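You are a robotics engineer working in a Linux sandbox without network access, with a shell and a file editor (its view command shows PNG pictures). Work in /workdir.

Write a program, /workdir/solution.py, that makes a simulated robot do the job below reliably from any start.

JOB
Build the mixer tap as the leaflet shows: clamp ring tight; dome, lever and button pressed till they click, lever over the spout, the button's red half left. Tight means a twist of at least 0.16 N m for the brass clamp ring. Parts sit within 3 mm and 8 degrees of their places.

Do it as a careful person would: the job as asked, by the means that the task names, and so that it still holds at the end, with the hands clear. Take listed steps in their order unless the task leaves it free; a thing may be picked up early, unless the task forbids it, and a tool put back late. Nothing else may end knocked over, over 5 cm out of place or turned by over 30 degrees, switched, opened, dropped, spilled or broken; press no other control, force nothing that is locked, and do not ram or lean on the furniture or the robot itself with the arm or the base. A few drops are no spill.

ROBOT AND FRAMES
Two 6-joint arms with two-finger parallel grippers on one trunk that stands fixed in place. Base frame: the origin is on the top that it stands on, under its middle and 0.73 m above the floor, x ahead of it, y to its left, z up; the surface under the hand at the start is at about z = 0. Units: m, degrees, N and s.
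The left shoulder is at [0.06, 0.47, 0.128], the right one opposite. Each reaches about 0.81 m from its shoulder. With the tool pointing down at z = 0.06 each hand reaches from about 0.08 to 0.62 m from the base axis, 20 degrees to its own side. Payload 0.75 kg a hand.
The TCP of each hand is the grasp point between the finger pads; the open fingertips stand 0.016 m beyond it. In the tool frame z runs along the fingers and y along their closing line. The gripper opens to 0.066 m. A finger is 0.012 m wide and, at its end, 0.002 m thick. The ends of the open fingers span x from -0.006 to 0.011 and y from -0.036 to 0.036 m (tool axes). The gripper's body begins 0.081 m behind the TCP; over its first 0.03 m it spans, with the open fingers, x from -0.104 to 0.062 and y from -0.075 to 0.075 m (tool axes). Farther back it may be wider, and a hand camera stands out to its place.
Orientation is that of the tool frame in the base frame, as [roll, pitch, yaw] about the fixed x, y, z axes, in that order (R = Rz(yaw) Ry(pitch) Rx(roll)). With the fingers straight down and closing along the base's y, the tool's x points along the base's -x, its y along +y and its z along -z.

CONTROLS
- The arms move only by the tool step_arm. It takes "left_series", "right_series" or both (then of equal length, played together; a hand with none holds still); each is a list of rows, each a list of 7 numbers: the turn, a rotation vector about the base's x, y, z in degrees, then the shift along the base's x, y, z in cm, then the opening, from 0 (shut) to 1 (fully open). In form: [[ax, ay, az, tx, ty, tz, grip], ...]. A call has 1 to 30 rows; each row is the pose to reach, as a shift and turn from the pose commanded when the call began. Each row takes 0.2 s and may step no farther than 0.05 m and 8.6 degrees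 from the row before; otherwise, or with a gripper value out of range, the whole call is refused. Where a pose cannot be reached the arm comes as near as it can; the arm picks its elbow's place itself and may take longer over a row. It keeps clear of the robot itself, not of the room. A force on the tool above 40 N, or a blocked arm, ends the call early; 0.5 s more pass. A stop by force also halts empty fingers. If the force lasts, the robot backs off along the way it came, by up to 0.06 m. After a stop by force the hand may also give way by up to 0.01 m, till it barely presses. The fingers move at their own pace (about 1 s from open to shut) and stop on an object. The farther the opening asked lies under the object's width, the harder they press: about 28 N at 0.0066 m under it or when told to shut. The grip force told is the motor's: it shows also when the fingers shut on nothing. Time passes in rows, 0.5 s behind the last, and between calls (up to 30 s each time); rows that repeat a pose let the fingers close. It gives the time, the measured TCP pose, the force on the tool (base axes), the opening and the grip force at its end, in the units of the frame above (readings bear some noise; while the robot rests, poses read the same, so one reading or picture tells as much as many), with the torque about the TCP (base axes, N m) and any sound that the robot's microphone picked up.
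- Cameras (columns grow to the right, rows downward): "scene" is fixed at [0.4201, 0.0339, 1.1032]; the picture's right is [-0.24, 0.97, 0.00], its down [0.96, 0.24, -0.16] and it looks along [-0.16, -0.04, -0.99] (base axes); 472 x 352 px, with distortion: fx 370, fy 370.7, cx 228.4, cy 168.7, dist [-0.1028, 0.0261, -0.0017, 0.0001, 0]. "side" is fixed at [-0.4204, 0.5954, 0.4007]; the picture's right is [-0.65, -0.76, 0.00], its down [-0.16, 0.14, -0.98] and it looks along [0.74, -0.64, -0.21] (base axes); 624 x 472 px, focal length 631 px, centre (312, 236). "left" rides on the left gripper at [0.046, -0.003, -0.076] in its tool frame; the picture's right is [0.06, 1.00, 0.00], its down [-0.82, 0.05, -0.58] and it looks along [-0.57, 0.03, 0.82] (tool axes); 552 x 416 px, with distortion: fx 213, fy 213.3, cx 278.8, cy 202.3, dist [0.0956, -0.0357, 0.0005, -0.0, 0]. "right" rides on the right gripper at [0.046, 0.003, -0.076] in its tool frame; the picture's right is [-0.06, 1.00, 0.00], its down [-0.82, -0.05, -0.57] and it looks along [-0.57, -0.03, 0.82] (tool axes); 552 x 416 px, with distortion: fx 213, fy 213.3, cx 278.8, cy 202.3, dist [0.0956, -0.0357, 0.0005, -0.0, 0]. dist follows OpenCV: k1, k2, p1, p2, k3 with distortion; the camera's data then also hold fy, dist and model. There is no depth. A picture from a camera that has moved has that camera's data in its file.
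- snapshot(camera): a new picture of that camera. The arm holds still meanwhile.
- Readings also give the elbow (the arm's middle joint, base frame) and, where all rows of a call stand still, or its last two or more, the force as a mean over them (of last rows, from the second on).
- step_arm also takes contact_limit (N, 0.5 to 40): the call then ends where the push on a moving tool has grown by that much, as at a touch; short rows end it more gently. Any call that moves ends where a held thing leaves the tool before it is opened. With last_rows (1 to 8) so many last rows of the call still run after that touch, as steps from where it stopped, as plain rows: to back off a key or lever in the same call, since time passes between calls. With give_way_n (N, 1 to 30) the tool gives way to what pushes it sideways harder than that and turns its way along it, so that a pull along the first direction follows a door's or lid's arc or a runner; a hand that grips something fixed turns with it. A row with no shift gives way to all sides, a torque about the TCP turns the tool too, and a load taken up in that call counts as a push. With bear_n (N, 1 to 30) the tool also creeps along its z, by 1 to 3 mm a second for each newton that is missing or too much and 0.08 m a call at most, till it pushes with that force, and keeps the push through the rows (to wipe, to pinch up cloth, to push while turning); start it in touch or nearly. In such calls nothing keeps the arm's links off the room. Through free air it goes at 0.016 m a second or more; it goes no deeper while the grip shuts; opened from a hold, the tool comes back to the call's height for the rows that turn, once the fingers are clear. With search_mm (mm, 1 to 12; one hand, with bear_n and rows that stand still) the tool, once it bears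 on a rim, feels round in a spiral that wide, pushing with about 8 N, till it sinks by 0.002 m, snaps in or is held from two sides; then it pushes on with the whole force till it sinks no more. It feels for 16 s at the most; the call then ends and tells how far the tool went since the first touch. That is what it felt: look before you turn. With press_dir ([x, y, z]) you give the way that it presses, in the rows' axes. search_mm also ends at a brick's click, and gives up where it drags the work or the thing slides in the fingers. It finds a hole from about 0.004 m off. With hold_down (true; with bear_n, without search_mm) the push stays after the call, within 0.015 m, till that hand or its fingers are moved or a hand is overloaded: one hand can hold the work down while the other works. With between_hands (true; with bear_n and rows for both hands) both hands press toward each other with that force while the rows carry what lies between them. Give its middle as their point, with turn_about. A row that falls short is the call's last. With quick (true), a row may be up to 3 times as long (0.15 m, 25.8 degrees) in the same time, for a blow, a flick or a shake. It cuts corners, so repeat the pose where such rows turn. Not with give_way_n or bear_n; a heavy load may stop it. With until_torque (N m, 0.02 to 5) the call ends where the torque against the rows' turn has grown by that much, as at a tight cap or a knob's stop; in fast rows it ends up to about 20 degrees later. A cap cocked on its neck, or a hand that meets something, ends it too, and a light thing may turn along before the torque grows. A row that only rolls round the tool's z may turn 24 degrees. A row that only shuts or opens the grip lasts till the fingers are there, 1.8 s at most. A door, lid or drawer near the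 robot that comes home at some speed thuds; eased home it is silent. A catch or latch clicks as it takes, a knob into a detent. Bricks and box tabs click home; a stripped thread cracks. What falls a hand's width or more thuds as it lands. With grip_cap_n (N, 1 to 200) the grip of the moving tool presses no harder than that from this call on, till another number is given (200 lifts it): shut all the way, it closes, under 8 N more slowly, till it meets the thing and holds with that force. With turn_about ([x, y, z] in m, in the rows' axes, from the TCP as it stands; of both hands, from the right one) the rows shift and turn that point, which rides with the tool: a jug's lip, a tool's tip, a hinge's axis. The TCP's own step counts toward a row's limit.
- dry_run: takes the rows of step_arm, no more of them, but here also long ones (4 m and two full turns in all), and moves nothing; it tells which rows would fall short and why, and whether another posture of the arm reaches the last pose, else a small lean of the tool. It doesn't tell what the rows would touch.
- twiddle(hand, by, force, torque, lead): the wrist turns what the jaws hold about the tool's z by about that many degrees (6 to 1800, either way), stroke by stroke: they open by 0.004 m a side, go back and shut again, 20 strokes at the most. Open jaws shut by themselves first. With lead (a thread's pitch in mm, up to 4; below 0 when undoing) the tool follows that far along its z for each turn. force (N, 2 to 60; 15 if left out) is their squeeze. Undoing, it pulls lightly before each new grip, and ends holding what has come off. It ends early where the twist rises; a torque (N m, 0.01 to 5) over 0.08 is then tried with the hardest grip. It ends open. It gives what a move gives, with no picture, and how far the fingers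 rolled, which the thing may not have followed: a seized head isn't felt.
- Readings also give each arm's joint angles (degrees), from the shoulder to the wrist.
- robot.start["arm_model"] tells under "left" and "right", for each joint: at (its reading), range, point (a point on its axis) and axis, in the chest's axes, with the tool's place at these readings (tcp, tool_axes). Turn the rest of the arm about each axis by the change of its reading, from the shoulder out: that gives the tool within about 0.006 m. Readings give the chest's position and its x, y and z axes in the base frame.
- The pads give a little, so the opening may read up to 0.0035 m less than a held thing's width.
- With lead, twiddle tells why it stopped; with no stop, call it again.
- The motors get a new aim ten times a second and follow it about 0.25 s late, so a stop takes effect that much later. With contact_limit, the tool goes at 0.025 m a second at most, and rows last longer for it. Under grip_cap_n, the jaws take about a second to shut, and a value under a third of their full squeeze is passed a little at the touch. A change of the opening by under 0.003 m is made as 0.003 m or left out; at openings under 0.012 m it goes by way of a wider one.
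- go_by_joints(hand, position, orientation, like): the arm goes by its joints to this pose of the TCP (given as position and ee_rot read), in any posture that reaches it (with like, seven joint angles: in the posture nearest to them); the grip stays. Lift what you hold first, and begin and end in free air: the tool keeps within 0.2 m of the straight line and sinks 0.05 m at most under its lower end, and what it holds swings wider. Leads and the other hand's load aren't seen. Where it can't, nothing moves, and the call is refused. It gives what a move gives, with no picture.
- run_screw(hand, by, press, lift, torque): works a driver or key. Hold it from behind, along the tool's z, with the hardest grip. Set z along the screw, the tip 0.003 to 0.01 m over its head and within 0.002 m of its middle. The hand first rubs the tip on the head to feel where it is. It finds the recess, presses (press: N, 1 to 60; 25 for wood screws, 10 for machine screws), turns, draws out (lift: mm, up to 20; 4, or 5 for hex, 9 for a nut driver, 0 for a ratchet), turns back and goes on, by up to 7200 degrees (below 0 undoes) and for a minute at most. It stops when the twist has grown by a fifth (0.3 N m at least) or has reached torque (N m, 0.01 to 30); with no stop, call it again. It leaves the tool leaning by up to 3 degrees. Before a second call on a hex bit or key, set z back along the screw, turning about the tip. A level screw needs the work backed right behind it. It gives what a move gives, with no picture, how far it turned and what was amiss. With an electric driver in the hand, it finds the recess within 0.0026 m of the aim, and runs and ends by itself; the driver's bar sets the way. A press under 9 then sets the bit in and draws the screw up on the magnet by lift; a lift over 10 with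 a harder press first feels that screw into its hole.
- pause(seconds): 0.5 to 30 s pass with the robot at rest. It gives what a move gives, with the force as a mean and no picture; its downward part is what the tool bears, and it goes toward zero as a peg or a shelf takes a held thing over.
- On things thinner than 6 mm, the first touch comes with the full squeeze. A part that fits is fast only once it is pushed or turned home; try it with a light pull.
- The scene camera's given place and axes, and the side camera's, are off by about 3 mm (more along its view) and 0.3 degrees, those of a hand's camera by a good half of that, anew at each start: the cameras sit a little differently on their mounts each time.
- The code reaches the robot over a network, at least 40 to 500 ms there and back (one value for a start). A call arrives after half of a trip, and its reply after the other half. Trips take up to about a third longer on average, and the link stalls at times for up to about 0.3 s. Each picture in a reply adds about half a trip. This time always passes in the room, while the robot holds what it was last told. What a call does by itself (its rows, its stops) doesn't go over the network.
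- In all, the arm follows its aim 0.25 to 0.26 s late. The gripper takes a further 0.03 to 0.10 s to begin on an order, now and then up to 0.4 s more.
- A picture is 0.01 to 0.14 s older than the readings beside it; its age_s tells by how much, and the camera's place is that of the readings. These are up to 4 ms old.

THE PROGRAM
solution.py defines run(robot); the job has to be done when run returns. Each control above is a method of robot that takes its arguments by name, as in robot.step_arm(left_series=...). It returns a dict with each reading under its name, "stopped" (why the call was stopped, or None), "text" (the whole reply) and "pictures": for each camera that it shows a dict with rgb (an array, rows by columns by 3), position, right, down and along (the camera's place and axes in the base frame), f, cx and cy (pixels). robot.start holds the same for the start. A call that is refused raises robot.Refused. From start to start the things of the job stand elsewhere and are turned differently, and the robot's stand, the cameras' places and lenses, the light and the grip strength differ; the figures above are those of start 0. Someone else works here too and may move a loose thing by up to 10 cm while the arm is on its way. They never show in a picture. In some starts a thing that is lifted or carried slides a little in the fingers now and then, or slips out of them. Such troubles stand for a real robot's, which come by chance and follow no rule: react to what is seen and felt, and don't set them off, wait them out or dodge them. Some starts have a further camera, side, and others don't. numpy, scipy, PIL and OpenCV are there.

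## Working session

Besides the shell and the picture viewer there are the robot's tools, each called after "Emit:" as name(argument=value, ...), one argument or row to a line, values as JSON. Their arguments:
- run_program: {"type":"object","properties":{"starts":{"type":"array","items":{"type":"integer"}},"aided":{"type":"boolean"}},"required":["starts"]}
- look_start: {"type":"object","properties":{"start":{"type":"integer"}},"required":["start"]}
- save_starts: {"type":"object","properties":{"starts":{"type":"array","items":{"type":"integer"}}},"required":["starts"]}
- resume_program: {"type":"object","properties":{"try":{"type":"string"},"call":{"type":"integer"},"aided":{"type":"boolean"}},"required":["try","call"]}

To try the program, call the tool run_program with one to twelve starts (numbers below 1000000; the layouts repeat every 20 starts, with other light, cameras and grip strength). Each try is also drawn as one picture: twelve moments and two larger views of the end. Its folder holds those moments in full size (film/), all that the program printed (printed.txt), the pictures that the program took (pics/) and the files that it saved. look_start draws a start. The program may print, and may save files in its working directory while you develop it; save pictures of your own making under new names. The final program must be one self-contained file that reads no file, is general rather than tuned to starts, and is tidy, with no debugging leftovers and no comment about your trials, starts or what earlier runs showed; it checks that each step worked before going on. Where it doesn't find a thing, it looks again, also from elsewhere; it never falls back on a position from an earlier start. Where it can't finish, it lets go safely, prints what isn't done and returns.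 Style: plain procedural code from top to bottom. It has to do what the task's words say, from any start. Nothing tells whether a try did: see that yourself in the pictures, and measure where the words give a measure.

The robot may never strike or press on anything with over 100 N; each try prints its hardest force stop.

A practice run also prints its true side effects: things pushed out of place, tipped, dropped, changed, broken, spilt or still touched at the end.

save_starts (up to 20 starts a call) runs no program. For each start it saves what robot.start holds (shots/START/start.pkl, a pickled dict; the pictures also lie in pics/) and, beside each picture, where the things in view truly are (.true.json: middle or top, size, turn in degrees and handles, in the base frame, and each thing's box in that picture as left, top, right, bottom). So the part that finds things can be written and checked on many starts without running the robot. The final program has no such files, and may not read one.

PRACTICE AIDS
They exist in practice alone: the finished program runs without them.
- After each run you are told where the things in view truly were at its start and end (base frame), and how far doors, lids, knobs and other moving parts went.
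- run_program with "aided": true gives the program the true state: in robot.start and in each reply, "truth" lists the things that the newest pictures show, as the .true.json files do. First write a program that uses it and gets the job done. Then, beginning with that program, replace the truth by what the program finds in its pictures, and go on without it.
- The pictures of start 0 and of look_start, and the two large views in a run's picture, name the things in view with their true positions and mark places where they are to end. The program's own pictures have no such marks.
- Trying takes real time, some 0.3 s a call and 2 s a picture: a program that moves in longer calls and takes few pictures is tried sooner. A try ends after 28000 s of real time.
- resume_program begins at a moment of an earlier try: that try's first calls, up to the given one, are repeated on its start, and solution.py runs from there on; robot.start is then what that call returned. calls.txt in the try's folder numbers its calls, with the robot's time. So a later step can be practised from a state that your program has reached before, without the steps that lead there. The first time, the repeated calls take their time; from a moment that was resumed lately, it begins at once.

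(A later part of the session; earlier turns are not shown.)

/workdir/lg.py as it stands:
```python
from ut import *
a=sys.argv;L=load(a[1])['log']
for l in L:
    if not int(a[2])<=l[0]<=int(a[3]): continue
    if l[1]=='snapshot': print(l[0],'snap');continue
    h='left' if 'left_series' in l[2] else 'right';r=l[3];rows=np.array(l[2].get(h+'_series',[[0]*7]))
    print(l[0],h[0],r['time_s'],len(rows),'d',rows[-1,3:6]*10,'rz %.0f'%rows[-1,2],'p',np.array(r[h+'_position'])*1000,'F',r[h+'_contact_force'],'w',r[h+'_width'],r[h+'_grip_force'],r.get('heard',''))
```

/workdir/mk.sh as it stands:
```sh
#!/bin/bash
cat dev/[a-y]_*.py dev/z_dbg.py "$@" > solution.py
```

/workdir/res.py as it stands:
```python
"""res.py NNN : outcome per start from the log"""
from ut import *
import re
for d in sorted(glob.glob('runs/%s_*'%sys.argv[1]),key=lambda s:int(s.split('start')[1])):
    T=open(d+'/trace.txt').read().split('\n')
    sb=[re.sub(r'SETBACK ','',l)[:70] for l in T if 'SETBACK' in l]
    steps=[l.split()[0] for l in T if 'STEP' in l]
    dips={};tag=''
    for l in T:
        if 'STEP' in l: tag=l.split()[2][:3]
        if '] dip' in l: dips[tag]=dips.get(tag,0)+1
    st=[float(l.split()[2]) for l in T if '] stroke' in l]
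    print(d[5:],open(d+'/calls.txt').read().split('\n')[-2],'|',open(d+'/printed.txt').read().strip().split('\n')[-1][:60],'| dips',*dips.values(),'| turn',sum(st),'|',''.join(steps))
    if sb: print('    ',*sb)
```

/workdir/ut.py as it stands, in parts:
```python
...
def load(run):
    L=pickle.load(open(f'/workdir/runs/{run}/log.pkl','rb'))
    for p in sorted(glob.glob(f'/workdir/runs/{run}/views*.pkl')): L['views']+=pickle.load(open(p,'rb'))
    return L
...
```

```bash
cd /workdir && ./mk.sh; grep -B4 -A1 "SETBACK lever [si]" runs/040_start249/trace.txt runs/040_start244/trace.txt -h | grep -v "noplan\|>>" | cut -c1-150; for s in 231 251; do echo == $s; sed -n '/STEP button/,/guide/p' runs/039_start$s/trace.txt | uniq | cut -c1-150; done
```

```text
[68] plan right 2.66 lean 134.0 yaws None 90.7
[69] SETBACK lever stopped in row 9 (right hand): the held thing left the tool; the commanded pose is now the measured one
[72] plan right 0.0002 lean 0.0 yaws None 30.0
--
[120] plan right 2.66 lean 134.0 yaws None 90.5
[121] SETBACK lever stopped in row 16 (right hand): the held thing left the tool; the commanded pose is now the measured one
[124] plan right 0.0 lean 0.0 yaws None 30.0
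--
[164] sight 0.719 0.623 ERR [ 0.2  0.2 -1.3] | true tilt 90
[168] sight 0.683 0.649 ERR [-0.1  0.6 -1.3] | true tilt 90
[171] sight 0.621 0.582 ERR [ 0.4  0.  -2.1] | true tilt 91
[172] SETBACK lever stopped in row 1 (right hand): the held thing left the tool; the commanded pose is now the measured one
[175] plan right 0.0554 lean 0.0 yaws None -45.0
--
[34] plan right 0.0004 lean 0.0 yaws None 15.0
[36] inspect lever 0: 1.66 180: 1.16 146: 1.11 146: 1.08 90: 0.93 ERR [4.1 1.1 0.1] yaw 1 | true [  35.  -425.5    0. ] tilt 0
[36] plan right 8.53 lean 35.0 yaws 136.0 -34.3
[38] sight 0.0 0.0092 ERR [33.1 54.8  0.1] yaw -6 | true [   4.8 -480.2    0. ] tilt 0
[38] SETBACK lever it has moved
[40] plan right 0.0479 lean 0.0 yaws None 90.0
--
[140] plan right 9.3 lean 43.0 yaws 103.0 -35.4
[142] sight 0.885 0.385 ERR [3.  4.2 0.4] yaw 1 | true [ 191.  -398.8    0. ] tilt 0
[144] sight 0.791 0.389 ERR [2.2 5.1 0.6] yaw 1 | true [ 191.  -398.8    0. ] tilt 0
[147] sight 0.242 0.323 ERR [3.1 9.9 1.2] yaw 2 | true [ 191.  -398.8    0. ] tilt 0
[147] SETBACK lever it has moved
== 231
[392] STEP button
[394] lead 0.1789 [237.2 -67.    0. ]
[394] plan right 0.4 lean 0.0 yaws None 60.0
[396] inspect button 0: 1.43 ERR [ 0.7 -0.4  0. ] yaw -0 | true [  54. -110.    0.] tilt 0
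[396] plan left 8.55 lean 0.0 yaws -82.0 -15.5
[396] plan left 0.49 lean 0.0 yaws None -75.5
[396] plan left 8.44 lean 0.0 yaws -82.0 15.0
[396] plan left 8.55 lean 0.0 yaws -82.0 -15.5
[396] plan left 0.49 lean 0.0 yaws None -75.5
[396] plan left 8.44 lean 0.0 yaws -82.0 15.0
[396] plan left 8.55 lean 0.0 yaws -82.0 -15.5
[396] plan left 0.49 lean 0.0 yaws None -75.5
[396] plan left 5.96 lean 4.0 yaws -92.0 65.0
[401] sight 0.651 0.735 ERR [ 0.3 -0.4  0. ] yaw -0 | true [  54. -110.    0.] tilt 0
[405] sight 0.731 0.779 ERR [ 0.1 -0.2  0. ] yaw 0 | true [  54. -110.    0.] tilt 0
[412] sight 0.5 0.673 ERR [ 0.  -0.3  0. ] yaw -0 | true [  54. -110.    0.] tilt 0
[412] SETBACK button the fingers did not get round it
[414] plan right 0.447 lean 0.0 yaws None 135.0
[419] inspect button 0: 1.08 45: 1.01 45: 0.99 45: 0.89 45: 0.73 ERR [0.  0.6 0. ] yaw 0 | true [  54. -110.    0.] tilt 0
[419] plan right 0.0596 lean 0.0 yaws None -15.0
[421] inspect button 0: 2.48 45: 1.97 45: 1.96 45: 1.80 45: 1.80 ERR [0.5 0.1 0. ] yaw 0 | true [  54. -110.    0.] tilt 0
[421] plan right 10.9 lean 25.0 yaws 83.7 149.0
[421] plan left 0.49 lean 0.0 yaws None -75.5
[421] plan left 11.6 lean 0.0 yaws -81.3 15.0
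[421] plan right 9.91 lean 10.0 yaws -96.3 -30.5
[421] plan left 0.49 lean 0.0 yaws None -75.5
[421] plan left 10.4 lean 0.0 yaws 83.7 -30.0
[421] plan right 9.91 lean 10.0 yaws -96.3 -30.5
[421] plan left 0.49 lean 0.0 yaws None -75.5
[421] plan left 6.69 lean 0.0 yaws 88.7 -25.0
[426] sight 0.465 0.628 ERR [ 0.2 -0.2  0.1] yaw 0 | true [  54. -110.    0.] tilt 0
[430] sight 0.53 0.779 ERR [ 0.4 -0.3  0.1] yaw 0 | true [  54. -110.    0.] tilt 0
[433] sight 0.468 0.619 ERR [0.2 0.  0.2] yaw 0 | true [  54. -110.    0.] tilt 0
[436] held 0.774 [-0.1  0.5  0.6 -0.3 -0.2  1.2] ERR [-0.4 -0.  -0.5] yaw 1 | true [  52.  -109.    37.5] tilt 3
[444] plan left 0.0001 lean 0.0 yaws None -15.0
[446] inspect button 0: 1.49 45: 1.21 45: 1.18 45: 1.15 45: 0.99 ERR [-0.8 -1.2 -0. ] yaw 1 | true [259. 313.   0.] tilt 0
[446] plan left 0.0563 lean 0.0 yaws None 60.0
[448] inspect button 0: 2.91 45: 2.43 45: 2.40 45: 2.06 45: 1.89 ERR [-0.4 -0.6 -0. ] yaw 0 | true [259. 313.   0.] tilt 0
[448] plan left 0.1635 lean 0.0 yaws 43.8 -136.0
[450] sight 0.768 0.779 ERR [-0.7 -0.9 -0. ] yaw -0 | true [259. 313.   0.] tilt 0
[453] sight 0.806 0.761 ERR [-0.6 -0.2  0. ] yaw 0 | true [259. 313.   0.] tilt 0
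[458] sight 0.821 0.761 ERR [-0.8 -0.1  0.1] yaw -0 | true [259. 313.   0.] tilt 0
[461] held 0.729 [-0.   0.2  0.7 -0.1 -0.1 -0.7] ERR [-0.9 -0.8  0.7] yaw -1 | true [259. 314.  41.] tilt 1
[464] held 0.71 [ 0.  -0.   1.3  0.   0.1  0.5] ERR [-0.4 -0.4  0.5] yaw 0 | true [ -1.    2.  189.5] tilt 1
[469] held 0.729 [ 0.2  0.   1.3  0.2 -0.1  0.2] ERR [-0.1 -0.5  0.3] yaw -0 | true [  0.  -0. 169.] tilt 0
[469] guide 0.708 [-0.3 -0.2] ERR [-0.1  0.   0. ] yaw -1 | true [ -0.   -0.5 135. ] tilt 0
== 251
[336] STEP button
[338] lead 0.1575 [234.3 -67.1   0. ]
[338] plan right 0.4 lean 0.0 yaws None 60.0
[340] inspect button 0: 1.32 ERR [0.4 0.7 0. ] yaw -0 | true [  54. -110.    0.] tilt 0
[340] plan right 11.8 lean 18.0 yaws 83.3 150.0
[340] plan left 0.49 lean 0.0 yaws None -75.2
[340] noplan
[340] plan right 11.5 lean 25.0 yaws 83.3 150.0
[340] plan left 0.49 lean 0.0 yaws None -75.2
[340] noplan
[340] plan right 11.5 lean 25.0 yaws 83.3 150.0
[340] plan left 0.49 lean 0.0 yaws None -75.2
[340] plan left 8.32 lean 4.0 yaws -86.7 40.0
[342] sight 0.506 0.825 ERR [0.5 0.7 0.1] yaw -0 | true [  54. -110.    0.] tilt 0
[344] sight 0.501 0.807 ERR [0.6 0.9 0.2] yaw -0 | true [  54. -110.    0.] tilt 0
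[347] sight 0.44 0.798 ERR [0.5 0.9 0.3] yaw 0 | true [  54. -110.    0.] tilt 0
[347] SETBACK button the fingers did not get round it
[350] plan right 0.0472 lean 0.0 yaws None 135.0
[352] inspect button 45: 0.97 45: 0.92 ERR [-2.8  1.7  0.2] yaw 154 | true [  54. -110.    0.] tilt 0
[352] plan right 0.0604 lean 0.0 yaws None -15.0
[354] inspect button 45: 1.84 45: 1.83 ERR [ 0.4 -0.1  0.2] yaw -164 | true [  54. -110.    0.] tilt 0
[354] noplan
[354] plan right 0.273 lean 12.0 yaws None -60.0
[354] noplan
[354] plan right 0.273 lean 12.0 yaws None -60.0
[354] noplan
[354] plan right 0.273 lean 12.0 yaws None -60.0
[354] noplan
[354] SETBACK button no hand can get at it
[356] plan right 0.1957 lean 0.0 yaws None -150.0
[358] inspect button 0: 1.23 45: 1.05 45: 1.04 45: 0.95 45: 0.80 ERR [-0.3 -0.1  0. ] yaw 1 | true [  54. -110.    0.] tilt 0
[358] noplan
[358] plan right 0.145 lean 0.0 yaws None -60.0
[361] inspect button 0: 2.61 45: 2.25 45: 1.92 45: 1.89 45: 1.78 ERR [0.1 0.4 0. ] yaw -1 | true [  54. -110.    0.] tilt 0
[361] plan left 10.4 lean 0.0 yaws -82.2 -15.2
[361] plan left 0.49 lean 0.0 yaws None -75.2
[361] plan left 10.3 lean 0.0 yaws -82.2 45.0
[361] plan left 10.4 lean 0.0 yaws -82.2 -15.2
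[361] plan left 0.49 lean 0.0 yaws None -75.2
[361] plan left 10.3 lean 0.0 yaws -82.2 45.0
[361] plan left 10.4 lean 0.0 yaws -82.2 -15.2
[361] plan left 0.49 lean 0.0 yaws None -75.2
[361] plan left 7.95 lean 4.0 yaws -87.2 40.0
[367] sight 0.685 0.752 ERR [-0.6 -1.   0. ] yaw 0 | true [  54. -110.    0.] tilt 0
[369] sight 0.761 0.788 ERR [-0.6 -0.9  0. ] yaw -0 | true [  54. -110.    0.] tilt 0
[374] sight 0.691 0.699 ERR [-0.5 -1.1  0. ] yaw 0 | true [  54. -110.    0.] tilt 0
[377] held 0.76 [-0.1  0.1 -1.1 -0.3 -0.  -0.4] ERR [-0.6 -0.7 -0.3] yaw -0 | true [  53.  -109.    37.5] tilt 1
[380] held 0.712 [-0.1  0.  -1.2  0.  -0.2 -0.1] ERR [-0.  -0.6 -0. ] yaw 0 | true [  1.   -1.  189.5] tilt 2
[383] held 0.75 [-0.2 -0.  -1.2 -0.  -0.1 -0.2] ERR [-0.3 -0.2  0. ] yaw 1 | true [  0.   1. 174.] tilt 2
[383] guide 0.577 [-0.5 -0.9] ERR [ 0.4 -0.3 -0. ] yaw -0 | true [ -0.   -0.5 135. ] tilt 0
```

```bash
cd /workdir && for s in 241 247; do echo == $s; sed -n '/STEP clamp/,/STEP dome/p' runs/039_start$s/trace.txt | uniq | cut -c1-150 | tail -n +7; done; python3 lg.py 039_start241 152 166 | cut -c1-150
```

```text
== 241
[134] sight 0.795 0.795 ERR [ 0.5  0.2 -0.2] yaw 0 | true [-87. 226.   0.] tilt 0
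[141] sight 0.775 0.79 ERR [ 0.7  0.1 -0.2] yaw 0 | true [-87. 226.   0.] tilt 0
[144] held 0.838 [ 0.1  0.2 -0.1 -0.7 -0.9  0. ] ERR [ 0.8 -0.4 -0.6] yaw 0 | true [-87. 227.  44.] tilt 0
[147] held 0.86 [ 0.5 -0.1  0.3 -0.1  0.5 -0. ] ERR [-0.1 -0.1  0.7] yaw 0 | true [ -1.   -1.  172.5] tilt 1
[150] held 0.812 [ 0.5 -0.2  0.3  0.2  0.1  0. ] ERR [ 0.1 -0.8  0.9] yaw 0 | true [  0.    2.  123.5] tilt 1
[150] guide 0.493 [-0.8  0.1] ERR [-0.9  0.5 -0.5] yaw 3 | true [ 0.5  0.  90.5] tilt 1
[162] held 0.708 [-0.5  0.1 -1.   0.3  0.  -0. ] ERR [-1.4 -0.2 -0.9] yaw 0 | true [  0.   2. 113.] tilt 2
[162] dip 0.1118 0.1
[163] sunk 0.1118
[164]    >> step_arm  stopped in row 1 (left hand): the force on the tool passed its limit at 40 N (the readings are from after the stop); the command
[164] SETBACK clamp ring stopped in row 1 (left hand): the force on the tool passed its limit at 40 N (the readings are from after the stop); the comm
[166] plan left 0.288 lean 15.0 yaws None -45.0
[168] on tap 0.598 0.564 [0.1 0.1 6.3 1.1 1.5 0. ] ERR [ 0.3 -0.1  1.2] yaw 0 | true [  0.  -0. 111.] tilt 0
[178] stroke 227.0 0.0
[184] stroke 228.0 0.0
[196] stroke 228.0 0.0
[203] stroke 227.0 0.0
[209]    >> step_arm  stopped in row 23 (left hand): the torque grew by the amount asked; the commanded pose is now the measured one
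[217] stroke 183.0 0.36
[219] STEP dome
== 247
[137] sight 0.869 0.836 ERR [ 1.  -0.4  0.8] yaw 0 | true [115. 175.   0.] tilt 0
[140] held 0.924 [-0.4 -0.2  2.4 -0.1 -0.9 -0. ] ERR [ 0.8 -0.3  0.5] yaw 0 | true [112.  177.   37.5] tilt 1
[143] held 0.9 [-0.1  0.3  2.2 -0.8 -0.3  0. ] ERR [-0.1 -0.6  0.6] yaw 0 | true [ -2.  -1. 176.] tilt 1
[146] held 0.749 [-0.4  0.6  2.7 -0.3  0.1  0. ] ERR [-0.6  0.2  0.7] yaw 0 | true [  1.   0. 124.] tilt 2
[146] guide 0.823 [ 0.1 -0.1] ERR [-0.1 -0.8 -0.5] yaw 3 | true [ 0.5  1.  90.5] tilt 1
[155] held 0.62 [ 0.1  0.1  2.7  0.4  0.  -0. ] ERR [0.1 0.1 1. ] yaw 0 | true [  0.   0. 111.] tilt 0
[155] dip 0.1122 -0.1
[156] sunk 0.1122
[158] plan left 0.287 lean 15.0 yaws None -60.0
[160] on tap 0.595 0.564 [ 0.   0.1  5.8  1.1  1.1 -0. ] ERR [ 0.2 -0.1  0.8] yaw 0 | true [  0.   0. 111.] tilt 0
[170] stroke 228.0 0.0
[179] stroke 227.0 0.0
[185] stroke 228.0 0.0
[197] stroke 228.0 0.0
[204] stroke 228.0 0.0
[210] stroke 227.0 0.0
[216] stroke 228.0 0.0
[221]    >> step_arm  stopped in row 23 (left hand): the torque grew by the amount asked; the commanded pose is now the measured one
[229] stroke 182.0 0.34
[231] STEP dome
152 l 235.1 1 d [0.8 1.3 0.1] rz 0 p [378.3  48.  140.2] F [0.3, 1.5, -1.1] w 0.0467 32.8 
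153 l 236.0 1 d [-0.1  0.2 -0. ] rz 0 p [378.3  48.  140.2] F [-1.0, 0.3, 0.0] w 0.0467 32.7 
154 l 236.8 1 d [-0.1  0.2 -0. ] rz 0 p [378.3  48.  140.2] F [-1.0, 0.5, 0.6] w 0.0467 32.2 
155 l 237.7 1 d [-0.1  0.2 -0. ] rz 0 p [378.3  48.  140.2] F [-0.9, 0.0, -0.1] w 0.0467 33.2 
156 l 238.5 1 d [-0.1  0.2 -0. ] rz 0 p [378.3  48.  140.2] F [-0.3, 0.8, 0.2] w 0.0467 32.6 
157 l 239.3 1 d [-0.1  0.2 -0. ] rz 0 p [378.3  48.  140.2] F [-0.2, 1.4, -0.4] w 0.0467 33.0 
158 l 240.1 1 d [-0.1  0.2 -0. ] rz 0 p [378.3  48.  140.2] F [-0.7, 0.7, 0.1] w 0.0467 33.0 
159 l 241.2 2 d [ 0.1 -0.1 -3.6] rz 0 p [378.8  48.9 138.5] F [0.6, -0.5, 0.4] w 0.0467 33.1 
160 l 242.2 2 d [ 0.  -0.1 -2.1] rz -0 p [378.2  49.6 134.1] F [-1.2, 2.1, -0.8] w 0.0467 32.5 
161 l 243.2 2 d [ 0.  -0.1 -2.5] rz -0 p [378.6  49.6 132.4] F [-0.2, 1.3, 0.1] w 0.0467 33.4 
162 snap
163 l 244.6 3 d [-1.1  0.3  3.6] rz 0 p [378.6  49.6 132.4] F [-0.5, 1.8, 0.5] w 0.0467 33.0 
164 l 245.5 2 d [0. 0. 0.] rz 0 p [376.5  49.5 132.7] F [-1.2, 1.0, -1.0] w 0.0518 0.1 
165 l 246.9 3 d [0. 0. 0.] rz 0 p [376.9  49.2 132.7] F [-1.6, 2.4, -0.8] w 0.0589 0.0 
166 l 248.7 6 d [-0.8  0.1 64.1] rz -0 p [376.   49.1 199.2] F [-3.4, 4.1, -1.7] w 0.0589 0.1 
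```

Emit:
run_program(
  starts=[249,252,253,254,255,256,257,258,259,260,261,262],
  aided=true,
)

```text
start 249: the program ran to its end; ended at 1027 s after 583 calls; force stops 0; side effects: none; picture: runs/041_start249/film.png
truly, at the start (base frame, m): rubber foot seal middle [0.38, 0.049, 0.004], turned 6.0 degrees; tap cartridge middle [0.296, 0.155, 0.031], turned -58.0 degrees; red limiter ring middle [0.092, 0.015, 0.005], turned -124.0 degrees; pop-up waste rod middle [0.315, -0.2, 0.049], turned -90.0 degrees; brass clamp ring middle [0.217, 0.18, 0.01], turned -146.0 degrees; chrome dome middle [0.071, -0.24, 0.018], turned -163.0 degrees; tap lever middle [0.415, -0.225, 0.015], turned 54.0 degrees; hot and cold button middle [0.361, -0.041, 0.007], turned 104.0 degrees; mixer tap leaflet middle [0.539, 0.075, 0.133], turned -86.0 degrees
truly, at the end (base frame, m): rubber foot seal middle [0.235, 0.0, 0.086], turned -15.0 degrees; tap cartridge middle [0.236, 0.001, 0.121], turned -88.0 degrees; red limiter ring middle [0.234, 0.0, 0.138], turned -79.0 degrees; pop-up waste rod middle [0.285, 0.0, 0.063], turned -141.0 degrees; brass clamp ring middle [0.235, 0.0, 0.116], turned -73.0 degrees; chrome dome middle [0.235, 0.0, 0.118], turned -68.0 degrees; tap lever middle [0.203, 0.0, 0.15], turned -90.0 degrees; hot and cold button middle [0.234, 0.001, 0.166], turned -86.0 degrees; mixer tap leaflet middle [0.539, 0.075, 0.133], turned -86.0 degrees
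button: stopped in row 6 (right hand): the held thing left the tool; the commanded pose is now the measured one
The tap is built.

start 252: the program ran to its end; ended at 1355 s after 753 calls; force stops 0; side effects: none; picture: runs/041_start252/film.png
truly, at the start (base frame, m): rubber foot seal middle [0.14, 0.31, 0.004], turned -37.0 degrees; tap cartridge middle [0.104, 0.171, 0.031], turned 163.0 degrees; red limiter ring middle [0.339, -0.05, 0.005], turned -127.0 degrees; pop-up waste rod middle [0.315, -0.2, 0.049], turned -90.0 degrees; brass clamp ring middle [0.215, 0.227, 0.01], turned 176.0 degrees; chrome dome middle [0.048, -0.184, 0.018], turned 79.0 degrees; tap lever middle [0.221, -0.41, 0.015], turned 19.0 degrees; hot and cold button middle [0.316, -0.23, 0.007], turned 8.0 degrees; mixer tap leaflet middle [0.519, 0.045, 0.133], turned -89.0 degrees
truly, at the end (base frame, m): rubber foot seal middle [0.235, 0.0, 0.086], turned -69.0 degrees; tap cartridge middle [0.236, -0.001, 0.121], turned -92.0 degrees; red limiter ring middle [0.235, 0.0, 0.138], turned -124.0 degrees; pop-up waste rod middle [0.285, 0.0, 0.063], turned -160.0 degrees; brass clamp ring middle [0.235, 0.0, 0.116], turned 54.0 degrees; chrome dome middle [0.235, 0.0, 0.118], turned 173.0 degrees; tap lever middle [0.203, -0.002, 0.15], turned -87.0 degrees; hot and cold button middle [0.234, -0.001, 0.166], turned -90.0 degrees
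foot seal: it has moved
button: stopped in row 7 (right hand): the held thing left the tool; the commanded pose is now the measured one
The tap is built.

start 253: the program ran to its end; ended at 868 s after 548 calls; force stops 0; side effects: none; picture: runs/041_start253/film.png
truly, at the start (base frame, m): rubber foot seal middle [0.374, 0.374, 0.004], turned 131.0 degrees; tap cartridge middle [0.519, 0.362, 0.031], turned 46.0 degrees; red limiter ring middle [0.171, 0.11, 0.005], turned -132.0 degrees; pop-up waste rod middle [0.465, -0.15, 0.049], turned -90.0 degrees; brass clamp ring middle [0.351, 0.229, 0.01], turned 93.0 degrees; chrome dome middle [0.227, -0.046, 0.018], turned 13.0 degrees; tap lever middle [0.467, -0.294, 0.015], turned -77.0 degrees; hot and cold button middle [0.508, 0.012, 0.007], turned -163.0 degrees
truly, at the end (base frame, m): rubber foot seal middle [0.385, 0.05, 0.086], turned -1.0 degrees; tap cartridge middle [0.386, 0.05, 0.121], turned -91.0 degrees; red limiter ring middle [0.384, 0.051, 0.138], turned 123.0 degrees; pop-up waste rod middle [0.435, 0.05, 0.063], turned 49.0 degrees; brass clamp ring middle [0.385, 0.05, 0.116], turned -146.0 degrees; chrome dome middle [0.385, 0.05, 0.118], turned -34.0 degrees; tap lever middle [0.354, 0.051, 0.15], turned -91.0 degrees; hot and cold button middle [0.385, 0.05, 0.166], turned -89.0 degrees
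cartridge: it has moved
The tap is built.

start 254: the program ran to its end; ended at 778 s after 547 calls; force stops 0; side effects: none; picture: runs/041_start254/film.png
truly, at the start (base frame, m): rubber foot seal middle [0.498, -0.075, 0.004], turned 147.0 degrees; tap cartridge middle [0.242, 0.243, 0.031], turned 107.0 degrees; red limiter ring middle [0.172, -0.024, 0.005], turned -90.0 degrees; pop-up waste rod middle [0.465, -0.25, 0.049], turned -90.0 degrees; brass clamp ring middle [0.395, 0.358, 0.01], turned -75.0 degrees; chrome dome middle [0.22, -0.257, 0.018], turned 171.0 degrees; tap lever middle [0.396, -0.327, 0.015], turned 101.0 degrees; hot and cold button middle [0.318, -0.192, 0.007], turned 139.0 degrees; mixer tap leaflet middle [0.664, -0.015, 0.133], turned -93.0 degrees
truly, at the end (base frame, m): rubber foot seal middle [0.385, -0.05, 0.086], turned -168.0 degrees; tap cartridge middle [0.386, -0.05, 0.121], turned -93.0 degrees; red limiter ring middle [0.384, -0.05, 0.138], turned 138.0 degrees; pop-up waste rod middle [0.435, -0.05, 0.063], turned -134.0 degrees; brass clamp ring middle [0.385, -0.05, 0.116], turned -81.0 degrees; chrome dome middle [0.384, -0.05, 0.118], turned 20.0 degrees; tap lever middle [0.353, -0.052, 0.15], turned -88.0 degrees; hot and cold button middle [0.384, -0.051, 0.166], turned -91.0 degrees
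limiter ring: it has moved
The tap is built.

start 255: the program ran to its end; ended at 780 s after 563 calls; force stops 1, the hardest at 42 N; side effects: none; picture: runs/041_start255/film.png
truly, at the start (base frame, m): rubber foot seal middle [0.128, 0.239, 0.004], turned 116.0 degrees; tap cartridge middle [0.048, 0.079, 0.031], turned -130.0 degrees; red limiter ring middle [0.137, 0.146, 0.005], turned 43.0 degrees; pop-up waste rod middle [0.365, -0.1, 0.049], turned -90.0 degrees; brass clamp ring middle [0.33, 0.295, 0.01], turned -44.0 degrees; chrome dome middle [0.187, -0.116, 0.018], turned -126.0 degrees; tap lever middle [0.295, -0.28, 0.015], turned -11.0 degrees; hot and cold button middle [0.332, -0.048, 0.007], turned 146.0 degrees; mixer tap leaflet middle [0.588, 0.137, 0.133], turned -91.0 degrees
truly, at the end (base frame, m): rubber foot seal middle [0.284, 0.1, 0.086], turned 150.0 degrees; tap cartridge middle [0.287, 0.1, 0.121], turned -90.0 degrees; red limiter ring middle [0.285, 0.099, 0.138], turned 133.0 degrees; pop-up waste rod middle [0.335, 0.1, 0.063], turned 160.0 degrees; brass clamp ring middle [0.285, 0.1, 0.116], turned -73.0 degrees; chrome dome middle [0.285, 0.1, 0.118], turned 70.0 degrees; tap lever middle [0.254, 0.1, 0.15], turned -91.0 degrees; hot and cold button middle [0.285, 0.1, 0.166], turned -93.0 degrees; mixer tap leaflet middle [0.588, 0.137, 0.133], turned -91.0 degrees
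foot seal: it has moved
cartridge: stopped in row 2 (left hand): the force on the tool passed its limit at 42 N (the readings are from after the stop); the commanded pose is now the measured one
The tap is built.

start 256: the program ran to its end; ended at 733 s after 518 calls; force stops 0; side effects: none; picture: runs/041_start256/film.png
truly, at the start (base frame, m): rubber foot seal middle [0.307, 0.216, 0.004], turned -44.0 degrees; tap cartridge middle [0.192, 0.236, 0.031], turned -116.0 degrees; red limiter ring middle [0.201, 0.361, 0.005], turned 41.0 degrees; pop-up waste rod middle [0.415, -0.2, 0.049], turned -90.0 degrees; brass clamp ring middle [0.378, 0.146, 0.01], turned -117.0 degrees; chrome dome middle [0.226, -0.21, 0.018], turned 90.0 degrees; tap lever middle [0.422, -0.34, 0.015], turned 81.0 degrees; hot and cold button middle [0.162, -0.07, 0.007], turned -133.0 degrees; mixer tap leaflet middle [0.588, 0.119, 0.133], turned -79.0 degrees
truly, at the end (base frame, m): rubber foot seal middle [0.335, 0.0, 0.086], turned 163.0 degrees; tap cartridge middle [0.336, 0.0, 0.121], turned -93.0 degrees; red limiter ring middle [0.335, 0.0, 0.138], turned 178.0 degrees; pop-up waste rod middle [0.385, 0.0, 0.063], turned -60.0 degrees; brass clamp ring middle [0.335, 0.0, 0.116], turned 92.0 degrees; chrome dome middle [0.335, 0.0, 0.118], turned -106.0 degrees; tap lever middle [0.303, 0.001, 0.15], turned -91.0 degrees; hot and cold button middle [0.334, 0.0, 0.166], turned -89.0 degrees; mixer tap leaflet middle [0.588, 0.119, 0.133], turned -79.0 degrees
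The tap is built.

start 257: the program ran to its end; ended at 718 s after 537 calls; force stops 0; side effects: none; picture: runs/041_start257/film.png
truly, at the start (base frame, m): rubber foot seal middle [0.314, 0.337, 0.004], turned 150.0 degrees; tap cartridge middle [0.434, 0.266, 0.031], turned 114.0 degrees; red limiter ring middle [0.175, 0.103, 0.005], turned 27.0 degrees; pop-up waste rod middle [0.415, -0.2, 0.049], turned -90.0 degrees; brass clamp ring middle [0.475, 0.047, 0.01], turned 155.0 degrees; chrome dome middle [0.219, -0.243, 0.018], turned -15.0 degrees; tap lever middle [0.433, -0.32, 0.015], turned 135.0 degrees; hot and cold button middle [0.45, -0.142, 0.007], turned 60.0 degrees; mixer tap leaflet middle [0.642, 0.005, 0.133], turned -89.0 degrees
truly, at the end (base frame, m): rubber foot seal middle [0.335, 0.0, 0.086], turned -94.0 degrees; tap cartridge middle [0.336, 0.0, 0.121], turned -91.0 degrees; red limiter ring middle [0.334, -0.001, 0.138], turned -123.0 degrees; pop-up waste rod middle [0.385, 0.0, 0.063], turned -84.0 degrees; brass clamp ring middle [0.335, 0.0, 0.116], turned 80.0 degrees; chrome dome middle [0.335, 0.0, 0.118], turned -176.0 degrees; tap lever middle [0.304, -0.001, 0.15], turned -89.0 degrees; hot and cold button middle [0.335, 0.0, 0.166], turned -87.0 degrees
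cartridge: stopped in row 3 (left hand): the held thing left the tool; the commanded pose is now the measured one
The tap is built.

start 258: the program ran to its end; ended at 776 s after 537 calls; force stops 0; side effects: none; picture: runs/041_start258/film.png
truly, at the start (base frame, m): rubber foot seal middle [0.141, 0.238, 0.004], turned 142.0 degrees; tap cartridge middle [0.032, 0.248, 0.031], turned -85.0 degrees; red limiter ring middle [0.34, 0.213, 0.005], turned -137.0 degrees; pop-up waste rod middle [0.365, -0.15, 0.049], turned -90.0 degrees; brass clamp ring middle [0.233, 0.241, 0.01], turned 145.0 degrees; chrome dome middle [0.189, -0.089, 0.018], turned -100.0 degrees; tap lever middle [0.255, -0.227, 0.015], turned 106.0 degrees; hot and cold button middle [0.383, -0.09, 0.007], turned 73.0 degrees; mixer tap leaflet middle [0.556, 0.114, 0.133], turned -105.0 degrees
truly, at the end (base frame, m): rubber foot seal middle [0.285, 0.051, 0.086], turned 157.0 degrees; tap cartridge middle [0.286, 0.05, 0.121], turned -91.0 degrees; red limiter ring middle [0.284, 0.05, 0.138], turned 178.0 degrees; pop-up waste rod middle [0.335, 0.05, 0.063], turned 36.0 degrees; brass clamp ring middle [0.285, 0.05, 0.116], turned 85.0 degrees; chrome dome middle [0.285, 0.05, 0.118], turned -42.0 degrees; tap lever middle [0.253, 0.049, 0.15], turned -89.0 degrees; hot and cold button middle [0.284, 0.05, 0.166], turned -89.0 degrees; mixer tap leaflet middle [0.556, 0.114, 0.133], turned -105.0 degrees
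The tap is built.

start 259: the program ran to its end; ended at 828 s after 506 calls; force stops 0; side effects: none; picture: runs/041_start259/film.png
truly, at the start (base frame, m): rubber foot seal middle [0.404, 0.017, 0.004], turned 44.0 degrees; tap cartridge middle [0.169, 0.328, 0.031], turned -3.0 degrees; red limiter ring middle [0.426, 0.151, 0.005], turned -123.0 degrees; pop-up waste rod middle [0.365, -0.15, 0.049], turned -90.0 degrees; brass clamp ring middle [0.038, 0.284, 0.01], turned -166.0 degrees; chrome dome middle [0.118, -0.087, 0.018], turned 81.0 degrees; tap lever middle [0.356, -0.265, 0.015], turned -137.0 degrees; hot and cold button middle [0.238, -0.177, 0.007], turned -162.0 degrees; mixer tap leaflet middle [0.591, 0.083, 0.133], turned -91.0 degrees
truly, at the end (base frame, m): rubber foot seal middle [0.285, 0.05, 0.086], turned 14.0 degrees; pop-up waste rod middle [0.335, 0.05, 0.063], turned 38.0 degrees; brass clamp ring middle [0.285, 0.05, 0.116], turned -180.0 degrees; chrome dome middle [0.285, 0.05, 0.118], turned 111.0 degrees; tap lever middle [0.253, 0.05, 0.15], turned -89.0 degrees; hot and cold button middle [0.284, 0.05, 0.167], turned -85.0 degrees
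The tap is built.

start 260: the program ran to its end; ended at 1139 s after 825 calls; force stops 0; side effects: none; picture: runs/041_start260/film.png
truly, at the start (base frame, m): rubber foot seal middle [0.458, -0.016, 0.004], turned 137.0 degrees; tap cartridge middle [0.458, 0.241, 0.031], turned -145.0 degrees; red limiter ring middle [0.373, 0.17, 0.005], turned -56.0 degrees; pop-up waste rod middle [0.415, -0.2, 0.049], turned -90.0 degrees; brass clamp ring middle [0.213, 0.379, 0.01], turned -87.0 degrees; chrome dome middle [0.246, -0.185, 0.018], turned -20.0 degrees; tap lever middle [0.348, -0.364, 0.015], turned -176.0 degrees; hot and cold button middle [0.415, -0.29, 0.007], turned 70.0 degrees; mixer tap leaflet middle [0.612, 0.02, 0.133], turned -87.0 degrees
truly, at the end (base frame, m): rubber foot seal middle [0.334, 0.0, 0.086], turned 118.0 degrees; tap cartridge middle [0.336, 0.0, 0.121], turned -91.0 degrees; red limiter ring middle [0.335, 0.0, 0.138], turned 84.0 degrees; pop-up waste rod middle [0.385, 0.0, 0.063], turned -83.0 degrees; brass clamp ring middle [0.335, 0.0, 0.116], turned 133.0 degrees; chrome dome middle [0.335, 0.0, 0.118], turned 171.0 degrees; tap lever middle [0.304, -0.001, 0.15], turned -87.0 degrees; hot and cold button middle [0.335, 0.0, 0.166], turned -91.0 degrees
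clamp ring: it has moved
clamp ring: stopped in row 4 (left hand): the held thing left the tool; the commanded pose is now the measured one
button: stopped in row 7 (left hand): the held thing left the tool; the commanded pose is now the measured one
button: stopped in row 7 (right hand): the held thing left the tool; the commanded pose is now the measured one
button: the fingers did not get round it
The tap is built.

start 261: the program ran to its end; ended at 875 s after 596 calls; force stops 0; side effects: none; picture: runs/041_start261/film.png
truly, at the start (base frame, m): rubber foot seal middle [0.534, 0.051, 0.004], turned 113.0 degrees; tap cartridge middle [0.348, 0.382, 0.031], turned 97.0 degrees; red limiter ring middle [0.075, 0.178, 0.005], turned 116.0 degrees; pop-up waste rod middle [0.465, -0.15, 0.049], turned -90.0 degrees; brass clamp ring middle [0.298, 0.276, 0.01], turned -21.0 degrees; chrome dome middle [0.318, -0.115, 0.018], turned 9.0 degrees; tap lever middle [0.466, -0.287, 0.015], turned 71.0 degrees; hot and cold button middle [0.473, -0.094, 0.007], turned -167.0 degrees; mixer tap leaflet middle [0.68, 0.062, 0.133], turned -92.0 degrees
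truly, at the end (base frame, m): rubber foot seal middle [0.386, 0.051, 0.086], turned 127.0 degrees; tap cartridge middle [0.386, 0.05, 0.121], turned -89.0 degrees; red limiter ring middle [0.385, 0.051, 0.138], turned -48.0 degrees; pop-up waste rod middle [0.435, 0.05, 0.063], turned 24.0 degrees; brass clamp ring middle [0.385, 0.05, 0.116], turned 129.0 degrees; chrome dome middle [0.385, 0.05, 0.118], turned -79.0 degrees; tap lever middle [0.354, 0.05, 0.15], turned -89.0 degrees; hot and cold button middle [0.385, 0.05, 0.166], turned -94.0 degrees
dome: the fingers did not get round it
limiter ring: it has moved
The tap is built.

start 262: the program ran to its end; ended at 698 s after 498 calls; force stops 0; side effects: none; picture: runs/041_start262/film.png
truly, at the start (base frame, m): rubber foot seal middle [0.091, 0.124, 0.004], turned 138.0 degrees; tap cartridge middle [0.286, 0.096, 0.031], turned -111.0 degrees; red limiter ring middle [0.223, 0.219, 0.005], turned 48.0 degrees; pop-up waste rod middle [0.265, -0.2, 0.049], turned -90.0 degrees; brass clamp ring middle [0.273, 0.329, 0.01], turned -174.0 degrees; chrome dome middle [0.084, -0.167, 0.018], turned 89.0 degrees; tap lever middle [0.228, -0.351, 0.015], turned -117.0 degrees; hot and cold button middle [0.252, -0.274, 0.007], turned 72.0 degrees; mixer tap leaflet middle [0.463, 0.075, 0.133], turned -99.0 degrees
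truly, at the end (base frame, m): rubber foot seal middle [0.185, 0.0, 0.086], turned 160.0 degrees; tap cartridge middle [0.186, 0.001, 0.121], turned -90.0 degrees; red limiter ring middle [0.186, 0.001, 0.138], turned 31.0 degrees; pop-up waste rod middle [0.235, 0.0, 0.063], turned -135.0 degrees; brass clamp ring middle [0.185, 0.0, 0.116], turned -148.0 degrees; chrome dome middle [0.185, 0.0, 0.118], turned 5.0 degrees; tap lever middle [0.154, 0.0, 0.15], turned -90.0 degrees; hot and cold button middle [0.185, 0.001, 0.166], turned -90.0 degrees; mixer tap leaflet middle [0.463, 0.075, 0.133], turned -99.0 degrees
dome: stopped in row 4 (right hand): the held thing left the tool; the commanded pose is now the measured one
limiter ring: stopped in row 6 (left hand): the held thing left the tool; the commanded pose is now the measured one
lever: it has moved
The tap is built.
```

```bash
cd /workdir && python3 res.py 041 | cut -c1-200; sed -n '/STEP button/,/STEP waste/p' runs/041_start259/trace.txt | uniq | cut -c1-150 | tail -12; grep -c heard runs/041_*/trace.txt; grep heard runs/041_start259/trace.txt; cat > t29.py <<'E'
from ut import *
import pickle
for d in sorted(glob.glob('runs/%s_*'%sys.argv[1])):
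    L=pickle.load(open(d+'/log.pkl','rb'))
    if 'waste rod' not in L['rooms']: continue
    c0=L['rooms']['waste rod'][0]; out=[]
    for c,n,k,r in L['log']:
        if c>c0 and r.get('truth'):
            t={x['name']:x for x in r['truth']}
            b=t.get('hot and cold button'); l=t.get('tap lever')
            if b and l:
                s=(b['foot_top_z'],b['tilt'],l['foot_top_z'],l['tilt'])
                if not out or out[-1]!=s: out.append(s)
    print(d[5:],*out, [r['heard'] for c,n,k,r in L['log'] if r.get('heard')])
E
python3 t29.py 041
```

```text
041_start249 583 1026.7 s step_arm | The tap is built. | dips 1 1 1 1 1 1 2 1 | turn 1077.0 | [39][76][127][203][267][335][393][527]
     [414] button stopped in row 6 (right hand): the held thing left the to
041_start252 753 1354.3 s step_arm | The tap is built. | dips 1 1 1 1 1 1 2 1 | turn 1090.0 | [33][79][135][220][310][357][407][712]
     [38] foot seal it has moved [427] button stopped in row 7 (right hand): the held thing left the to
041_start253 548 867.8 s step_arm | The tap is built. | dips 1 1 1 1 2 1 1 1 | turn 1080.0 | [33][71][146][228][293][337][427][485]
     [75] cartridge it has moved
041_start254 547 777.7 s step_arm | The tap is built. | dips 1 1 3 1 1 1 4 1 | turn 1096.0 | [33][64][117][246][304][358][410][503]
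     [309] limiter ring it has moved
041_start255 563 780.2 s step_arm | The tap is built. | dips 1 1 1 1 1 1 2 1 | turn 1089.0 | [35][76][163][235][310][348][437][510]
     [40] foot seal it has moved [159] cartridge stopped in row 2 (left hand): the force on the tool pa
041_start256 518 733.3 s step_arm | The tap is built. | dips 1 2 2 1 1 1 1 1 | turn 1104.0 | [33][70][178][268][329][369][431][479]
041_start257 537 718.4 s step_arm | The tap is built. | dips 1 1 1 2 1 1 1 1 | turn 1080.0 | [33][72][142][230][305][336][401][488]
     [92] cartridge stopped in row 3 (left hand): the held thing left the t
041_start258 537 776.0 s step_arm | The tap is built. | dips 1 1 2 1 3 1 2 1 | turn 1086.0 | [34][66][115][207][274][339][392][501]
041_start259 506 827.4 s step_arm | The tap is built. | dips 1 1 1 1 1 1 1 1 | turn 1080.0 | [34][73][159][226][300][339][404][468]
041_start260 825 1138.7 s step_arm | The tap is built. | dips 1 1 1 3 1 1 4 1 | turn 1085.0 | [33][66][115][226][326][368][418][773]
     [120] clamp ring it has moved [138] clamp ring stopped in row 4 (left hand): the held thing left the [523] button stopped in row 7 (left hand): the held thing left the too [591] button stopped in
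041_start261 596 874.9 s step_arm | The tap is built. | dips 1 2 1 2 1 1 2 1 | turn 1096.0 | [33][63][137][219][334][375][432][560]
     [237] dome the fingers did not get round it [339] limiter ring it has moved
041_start262 498 698.2 s step_arm | The tap is built. | dips 1 1 2 1 1 1 1 1 | turn 1081.0 | [33][65][124][213][294][348][403][457]
     [227] dome stopped in row 4 (right hand): the held thing left the tool [315] limiter ring stopped in row 6 (left hand): the held thing left t [353] lever it has moved
[423] held 0.61 [-0.1  0.  -0.6 -0.6  0.2 -0.4] ERR [0.9 0.4 0.1] yaw -1 | true [  1.   1. 188.] tilt 1
[428] held 0.629 [-0.2  0.1 -0.6 -0.5  0.1 -0.2] ERR [0.1 0.4 0. ] yaw -1 | true [  0.   1. 171.] tilt 0
[428] guide 0.609 [0.4 0.2] ERR [ 0.5 -0.6  0.1] yaw -2 | true [  0.   1. 135.] tilt 0
[442] held 0.581 [-0.   0.1 -0.4 -0.7  0.2  0.2] ERR [ 0.6  0.1 -0.2] yaw -1 | true [ -1.   -0.  160.5] tilt 2
[442] dip 0.1603 0.0
[443] sunk 0.1603
[445] plan left 0.4 lean 0.0 yaws None -60.0
[449] on tap 0.805 0.726 [-0.6 -0.5  1.9  0.1 -0.1  2. ] ERR [ 0.4 -0.5 -0.1] yaw 1 | true [ -1.  -0. 161.] tilt 0
[449] plan left 0.0004 lean 0.0 yaws -60.0 -60.0
[466]    >> step_arm  heard: snap
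[467] pressed 0.1603 3
[468] STEP waste rod
runs/041_start249/trace.txt:5
runs/041_start252/trace.txt:6
runs/041_start253/trace.txt:3
runs/041_start254/trace.txt:3
runs/041_start255/trace.txt:3
runs/041_start256/trace.txt:3
runs/041_start257/trace.txt:4
runs/041_start258/trace.txt:3
runs/041_start259/trace.txt:3
runs/041_start260/trace.txt:5
runs/041_start261/trace.txt:4
runs/041_start262/trace.txt:4
[298]    >> step_arm  heard: snap
[401]    >> step_arm  heard: snap
[466]    >> step_arm  heard: snap
041_start249 ([0.159, 0.173], 0, [0.135, 0.165], 0) ['snap', 'snap', 'thud', 'snap, pop', 'snap']
041_start252 ([0.159, 0.173], 0, [0.135, 0.165], 0) ['snap', 'snap', 'thud', 'pop', 'snap', 'snap']
041_start253 ([0.159, 0.173], 0, [0.135, 0.165], 0) ['snap', 'snap', 'snap']
041_start254 ([0.159, 0.174], 0, [0.135, 0.165], 0) ['snap', 'snap', 'snap']
041_start255 ([0.159, 0.173], 0, [0.135, 0.165], 0) ['snap', 'snap', 'snap']
041_start256 ([0.159, 0.173], 0, [0.135, 0.165], 0) ['snap', 'snap', 'snap']
041_start257 ([0.159, 0.173], 0, [0.135, 0.165], 0) ['snap', 'snap', 'pop, snap', 'snap']
041_start258 ([0.159, 0.173], 0, [0.135, 0.165], 0) ['snap', 'snap', 'snap']
041_start259 ([0.159, 0.173], 0, [0.135, 0.165], 0) ([0.16, 0.174], 1, [0.134, 0.166], 1) ['snap', 'snap', 'snap']
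041_start260 ([0.159, 0.173], 0, [0.135, 0.165], 0) ['snap', 'snap', 'thud', 'thud', 'snap']
041_start261 ([0.159, 0.173], 0, [0.135, 0.165], 0) ['snap', 'snap', 'pop', 'snap, snap']
041_start262 ([0.159, 0.173], 0, [0.135, 0.165], 0) ['snap', 'thud', 'snap', 'snap']
```

```bash
cd /workdir && sed -n '/STEP cart/,/STEP clamp/p' runs/041_start255/trace.txt | uniq | cut -c1-150 | tail -22;  sed -n '/STEP dome/,/SETBACK/p' runs/041_start261/trace.txt | uniq | cut -c1-150 | tail -22
```

```text
[82] lug 0.0758 0.0 ERR [-0.4  3.3 -0. ] yaw 139 | true [-238.1  -20.     0. ] tilt 0
[82] plan left 0.476 lean 18.0 yaws None -150.0
[85] sight 0.675 0.617 ERR [ 0.7  1.5 -0. ] yaw 142 | true [-238.1  -20.     0. ] tilt 0
[85] lug 0.562 0.0 ERR [ 0.7  1.5 -0. ] yaw 10 | true [-238.1  -20.     0. ] tilt 0
[85] plan left 0.696 lean 0.0 yaws 55.7 90.3
[87] sight 0.89 0.781 ERR [-0.1  1.7 -0. ] yaw 3 | true [-238.1  -20.     0. ] tilt 0
[89] sight 0.857 0.802 ERR [ 0.2  1.9 -0. ] yaw 2 | true [-238.1  -20.     0. ] tilt 0
[92] sight 0.69 0.737 ERR [ 0.3  1.8 -0.1] yaw 2 | true [-238.1  -20.     0. ] tilt 0
[95] held 0.759 [-0.4 -0.2  0.   0.4 -0.   0. ] ERR [-0.3  1.6 -0.8] yaw 0 | true [-237.2  -20.1   45. ] tilt 0
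[98] held 0.604 [ 0.  -0.5 -1.4 -0.2  0.1 -0. ] ERR [-0.5  0.2 -0.9] yaw -0 | true [ -1.5   0.  139.5] tilt 1
[101] held 0.586 [ 0.  -0.7 -1.7 -0.5  0.2  0. ] ERR [-0.4  0.5 -0.6] yaw 0 | true [  1.5  -2.  126.5] tilt 1
[130] held 0.575 [ 0.9 -0.  -0.6  0.3 -0.5 -0. ] ERR [-0.5 -0.5 -0.6] yaw 0 | true [ 0.5  0.  94. ] tilt 1
[130] dip 0.0935 2.6
[132] sunk 0.0937
[134] plan left 0.0001 lean 0.0 yaws None -60.0
[136] on tap 0.836 0.842 [ 0.5  0.1  5.2  0.3 -0.4  2. ] ERR [-0.2 -0.1  1.2] yaw 2 | true [ 0.5  0.  94. ] tilt 1
[136] plan left 0.0003 lean 0.0 yaws -60.0 -60.0
[159]    >> step_arm  stopped in row 2 (left hand): the force on the tool passed its limit at 42 N (the readings are from after the stop); the command
[159] SETBACK cartridge stopped in row 2 (left hand): the force on the tool passed its limit at 42 N (the readings are from after the stop); the comma
[161] plan left 0.0467 lean 0.0 yaws None 15.0
[163] on tap 0.846 0.8 [-0.2  0.3  1.3  0.2 -0.1  2.9] ERR [-0.7  0.1  1.3] yaw 3 | true [ 0.5  0.  90. ] tilt 0
[163] STEP clamp ring
[219] STEP dome
[219] plan right 0.401 lean 0.0 yaws None 45.0
[222] inspect dome 0: 1.69 90: 0.91 90: 0.90 ERR [ 0.6 -0.   0. ] yaw 0 | true [ -67. -165.    0.] tilt 0
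[222] plan left 3.56 lean 25.0 yaws -59.9 -14.9
[227] sight 0.8 0.664 ERR [ 0.  -0.7  0.2] yaw 0 | true [ -67. -165.    0.] tilt 0
[230] sight 0.823 0.593 ERR [-0.1 -0.8  0.4] yaw 0 | true [ -67. -165.    0.] tilt 0
[237] sight 0.83 0.697 ERR [-0.4 -0.1  1.1] yaw 0 | true [ -67. -165.    0.] tilt 0
[237] SETBACK dome the fingers did not get round it
```

```bash
cd /workdir && for s in 249 252 257 261; do echo == $s; grep -B4 -A3 "pop" runs/041_start$s/trace.txt | cut -c1-140; done; grep -l "pop" runs/03[5-9]_*/trace.txt; python3 - <<'E'
import pickle
L=pickle.load(open('runs/041_start259/log.pkl','rb'))
last=None
for c,n,k,r in L['log']:
    if c>440 and r.get('truth'):
        t={x['name']:x for x in r['truth']}
        s=[(t[m]['centre'],t[m]['foot_top_z'],t[m]['tilt'],t[m]['yaw']) for m in ('hot and cold button','tap lever') if m in t]
        if s!=last: print(c,n,s)
        last=s
E
```

```text
== 249
[506] sunk 0.1607
[508] plan left 0.202 lean 0.0 yaws None 45.0
[510] on tap 0.85 0.752 [-0.5  0.7  1.9 -0.2 -0.2  1.5] ERR [-0.5 -0.3 -0.1] yaw -1 | true [  0.   1. 161.] tilt 0
[510] plan left 0.256 lean 10.0 yaws -60.0 -60.0
[523]    >> step_arm  heard: snap, pop
[524]    >> step_arm  heard: snap
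[526] pressed 0.1615 1
[527] STEP waste rod
== 252
[683] sunk 0.1614
[685] plan right 0.287 lean 15.0 yaws None 75.0
[687] on tap 0.86 0.807 [-0.8  0.5  1.6 -0.4  0.  -0.7] ERR [ 0.2  0.6 -0.4] yaw 0 | true [ -1.   0. 161.] tilt 0
[687] plan right 0.256 lean 10.0 yaws 75.0 75.0
[708]    >> step_arm  heard: pop
[709]    >> step_arm  heard: snap
[710]    >> step_arm  heard: snap
[711] pressed 0.1611 3
== 257
[434] sunk 0.1609
[436] plan right 0.29 lean 15.0 yaws None 60.0
[438] on tap 0.857 0.702 [ 0.1  0.6  1.  -0.4  0.   0.5] ERR [ 0.1 -0.4 -1. ] yaw 0 | true [  0.   1. 161.] tilt 0
[438] plan right 0.839 lean 18.0 yaws 60.0 60.0
[452]    >> step_arm  heard: pop, snap
[458] pressed 0.1606 2
[459] plan right 0.476 lean 15.0 yaws None -90.0
[461] on tap 0.796 0.639 [ 0.  -1.4  1.1  0.3 -0.   3.1] ERR [ 1.  -0.4  0.6] yaw 1 | true [ -1.   -1.  159.5] tilt 0
== 261
[544] sunk 0.1625
[546] plan left 0.288 lean 15.0 yaws None -45.0
[548] on tap 0.852 0.754 [ 0.5 -0.2  0.7  0.4  0.1 -3.8] ERR [ 0.5 -1.2 -1.3] yaw 0 | true [  0.   1. 161.] tilt 0
[548] plan left 0.828 lean 18.0 yaws -45.0 -45.0
[557]    >> step_arm  heard: pop
[558]    >> step_arm  heard: snap, snap
[559] pressed 0.1595 3
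[560] STEP waste rod
runs/035_start160/trace.txt
runs/038_start234/trace.txt
runs/039_start240/trace.txt
runs/039_start241/trace.txt
441 step_arm [([0.284, 0.05, 0.168], [0.16, 0.175], 2, -89.0), ([0.253, 0.05, 0.15], [0.135, 0.165], 0, -90.0)]
443 step_arm [([0.284, 0.05, 0.168], [0.16, 0.175], 2, -89.0), ([0.253, 0.05, 0.15], [0.135, 0.165], 0, -89.0)]
444 step_arm [([0.284, 0.05, 0.168], [0.161, 0.175], 0, -89.0), ([0.253, 0.05, 0.15], [0.135, 0.165], 0, -89.0)]
455 step_arm [([0.285, 0.05, 0.168], [0.16, 0.175], 2, -89.0), ([0.253, 0.05, 0.15], [0.135, 0.165], 0, -89.0)]
456 step_arm [([0.285, 0.05, 0.168], [0.16, 0.175], 1, -88.0), ([0.253, 0.05, 0.15], [0.135, 0.165], 0, -89.0)]
457 step_arm [([0.285, 0.05, 0.168], [0.161, 0.175], 0, -88.0), ([0.253, 0.05, 0.15], [0.135, 0.165], 0, -89.0)]
458 step_arm [([0.285, 0.051, 0.168], [0.161, 0.175], 0, -85.0), ([0.253, 0.05, 0.15], [0.135, 0.165], 0, -89.0)]
463 step_arm [([0.285, 0.051, 0.168], [0.16, 0.175], 0, -85.0), ([0.253, 0.05, 0.15], [0.135, 0.165], 0, -89.0)]
464 step_arm [([0.285, 0.05, 0.168], [0.16, 0.175], 2, -85.0), ([0.253, 0.05, 0.15], [0.135, 0.165], 0, -89.0)]
465 step_arm [([0.285, 0.05, 0.167], [0.16, 0.174], 1, -85.0), ([0.254, 0.05, 0.15], [0.135, 0.165], 0, -89.0)]
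466 step_arm [([0.285, 0.05, 0.166], [0.159, 0.173], 1, -85.0), ([0.254, 0.05, 0.15], [0.135, 0.165], 0, -89.0)]
467 step_arm [([0.284, 0.05, 0.166], [0.159, 0.173], 0, -85.0), ([0.253, 0.05, 0.15], [0.135, 0.165], 0, -89.0)]
501 step_arm [([0.284, 0.05, 0.167], [0.16, 0.174], 1, -85.0), ([0.253, 0.05, 0.15], [0.134, 0.166], 1, -89.0)]
```

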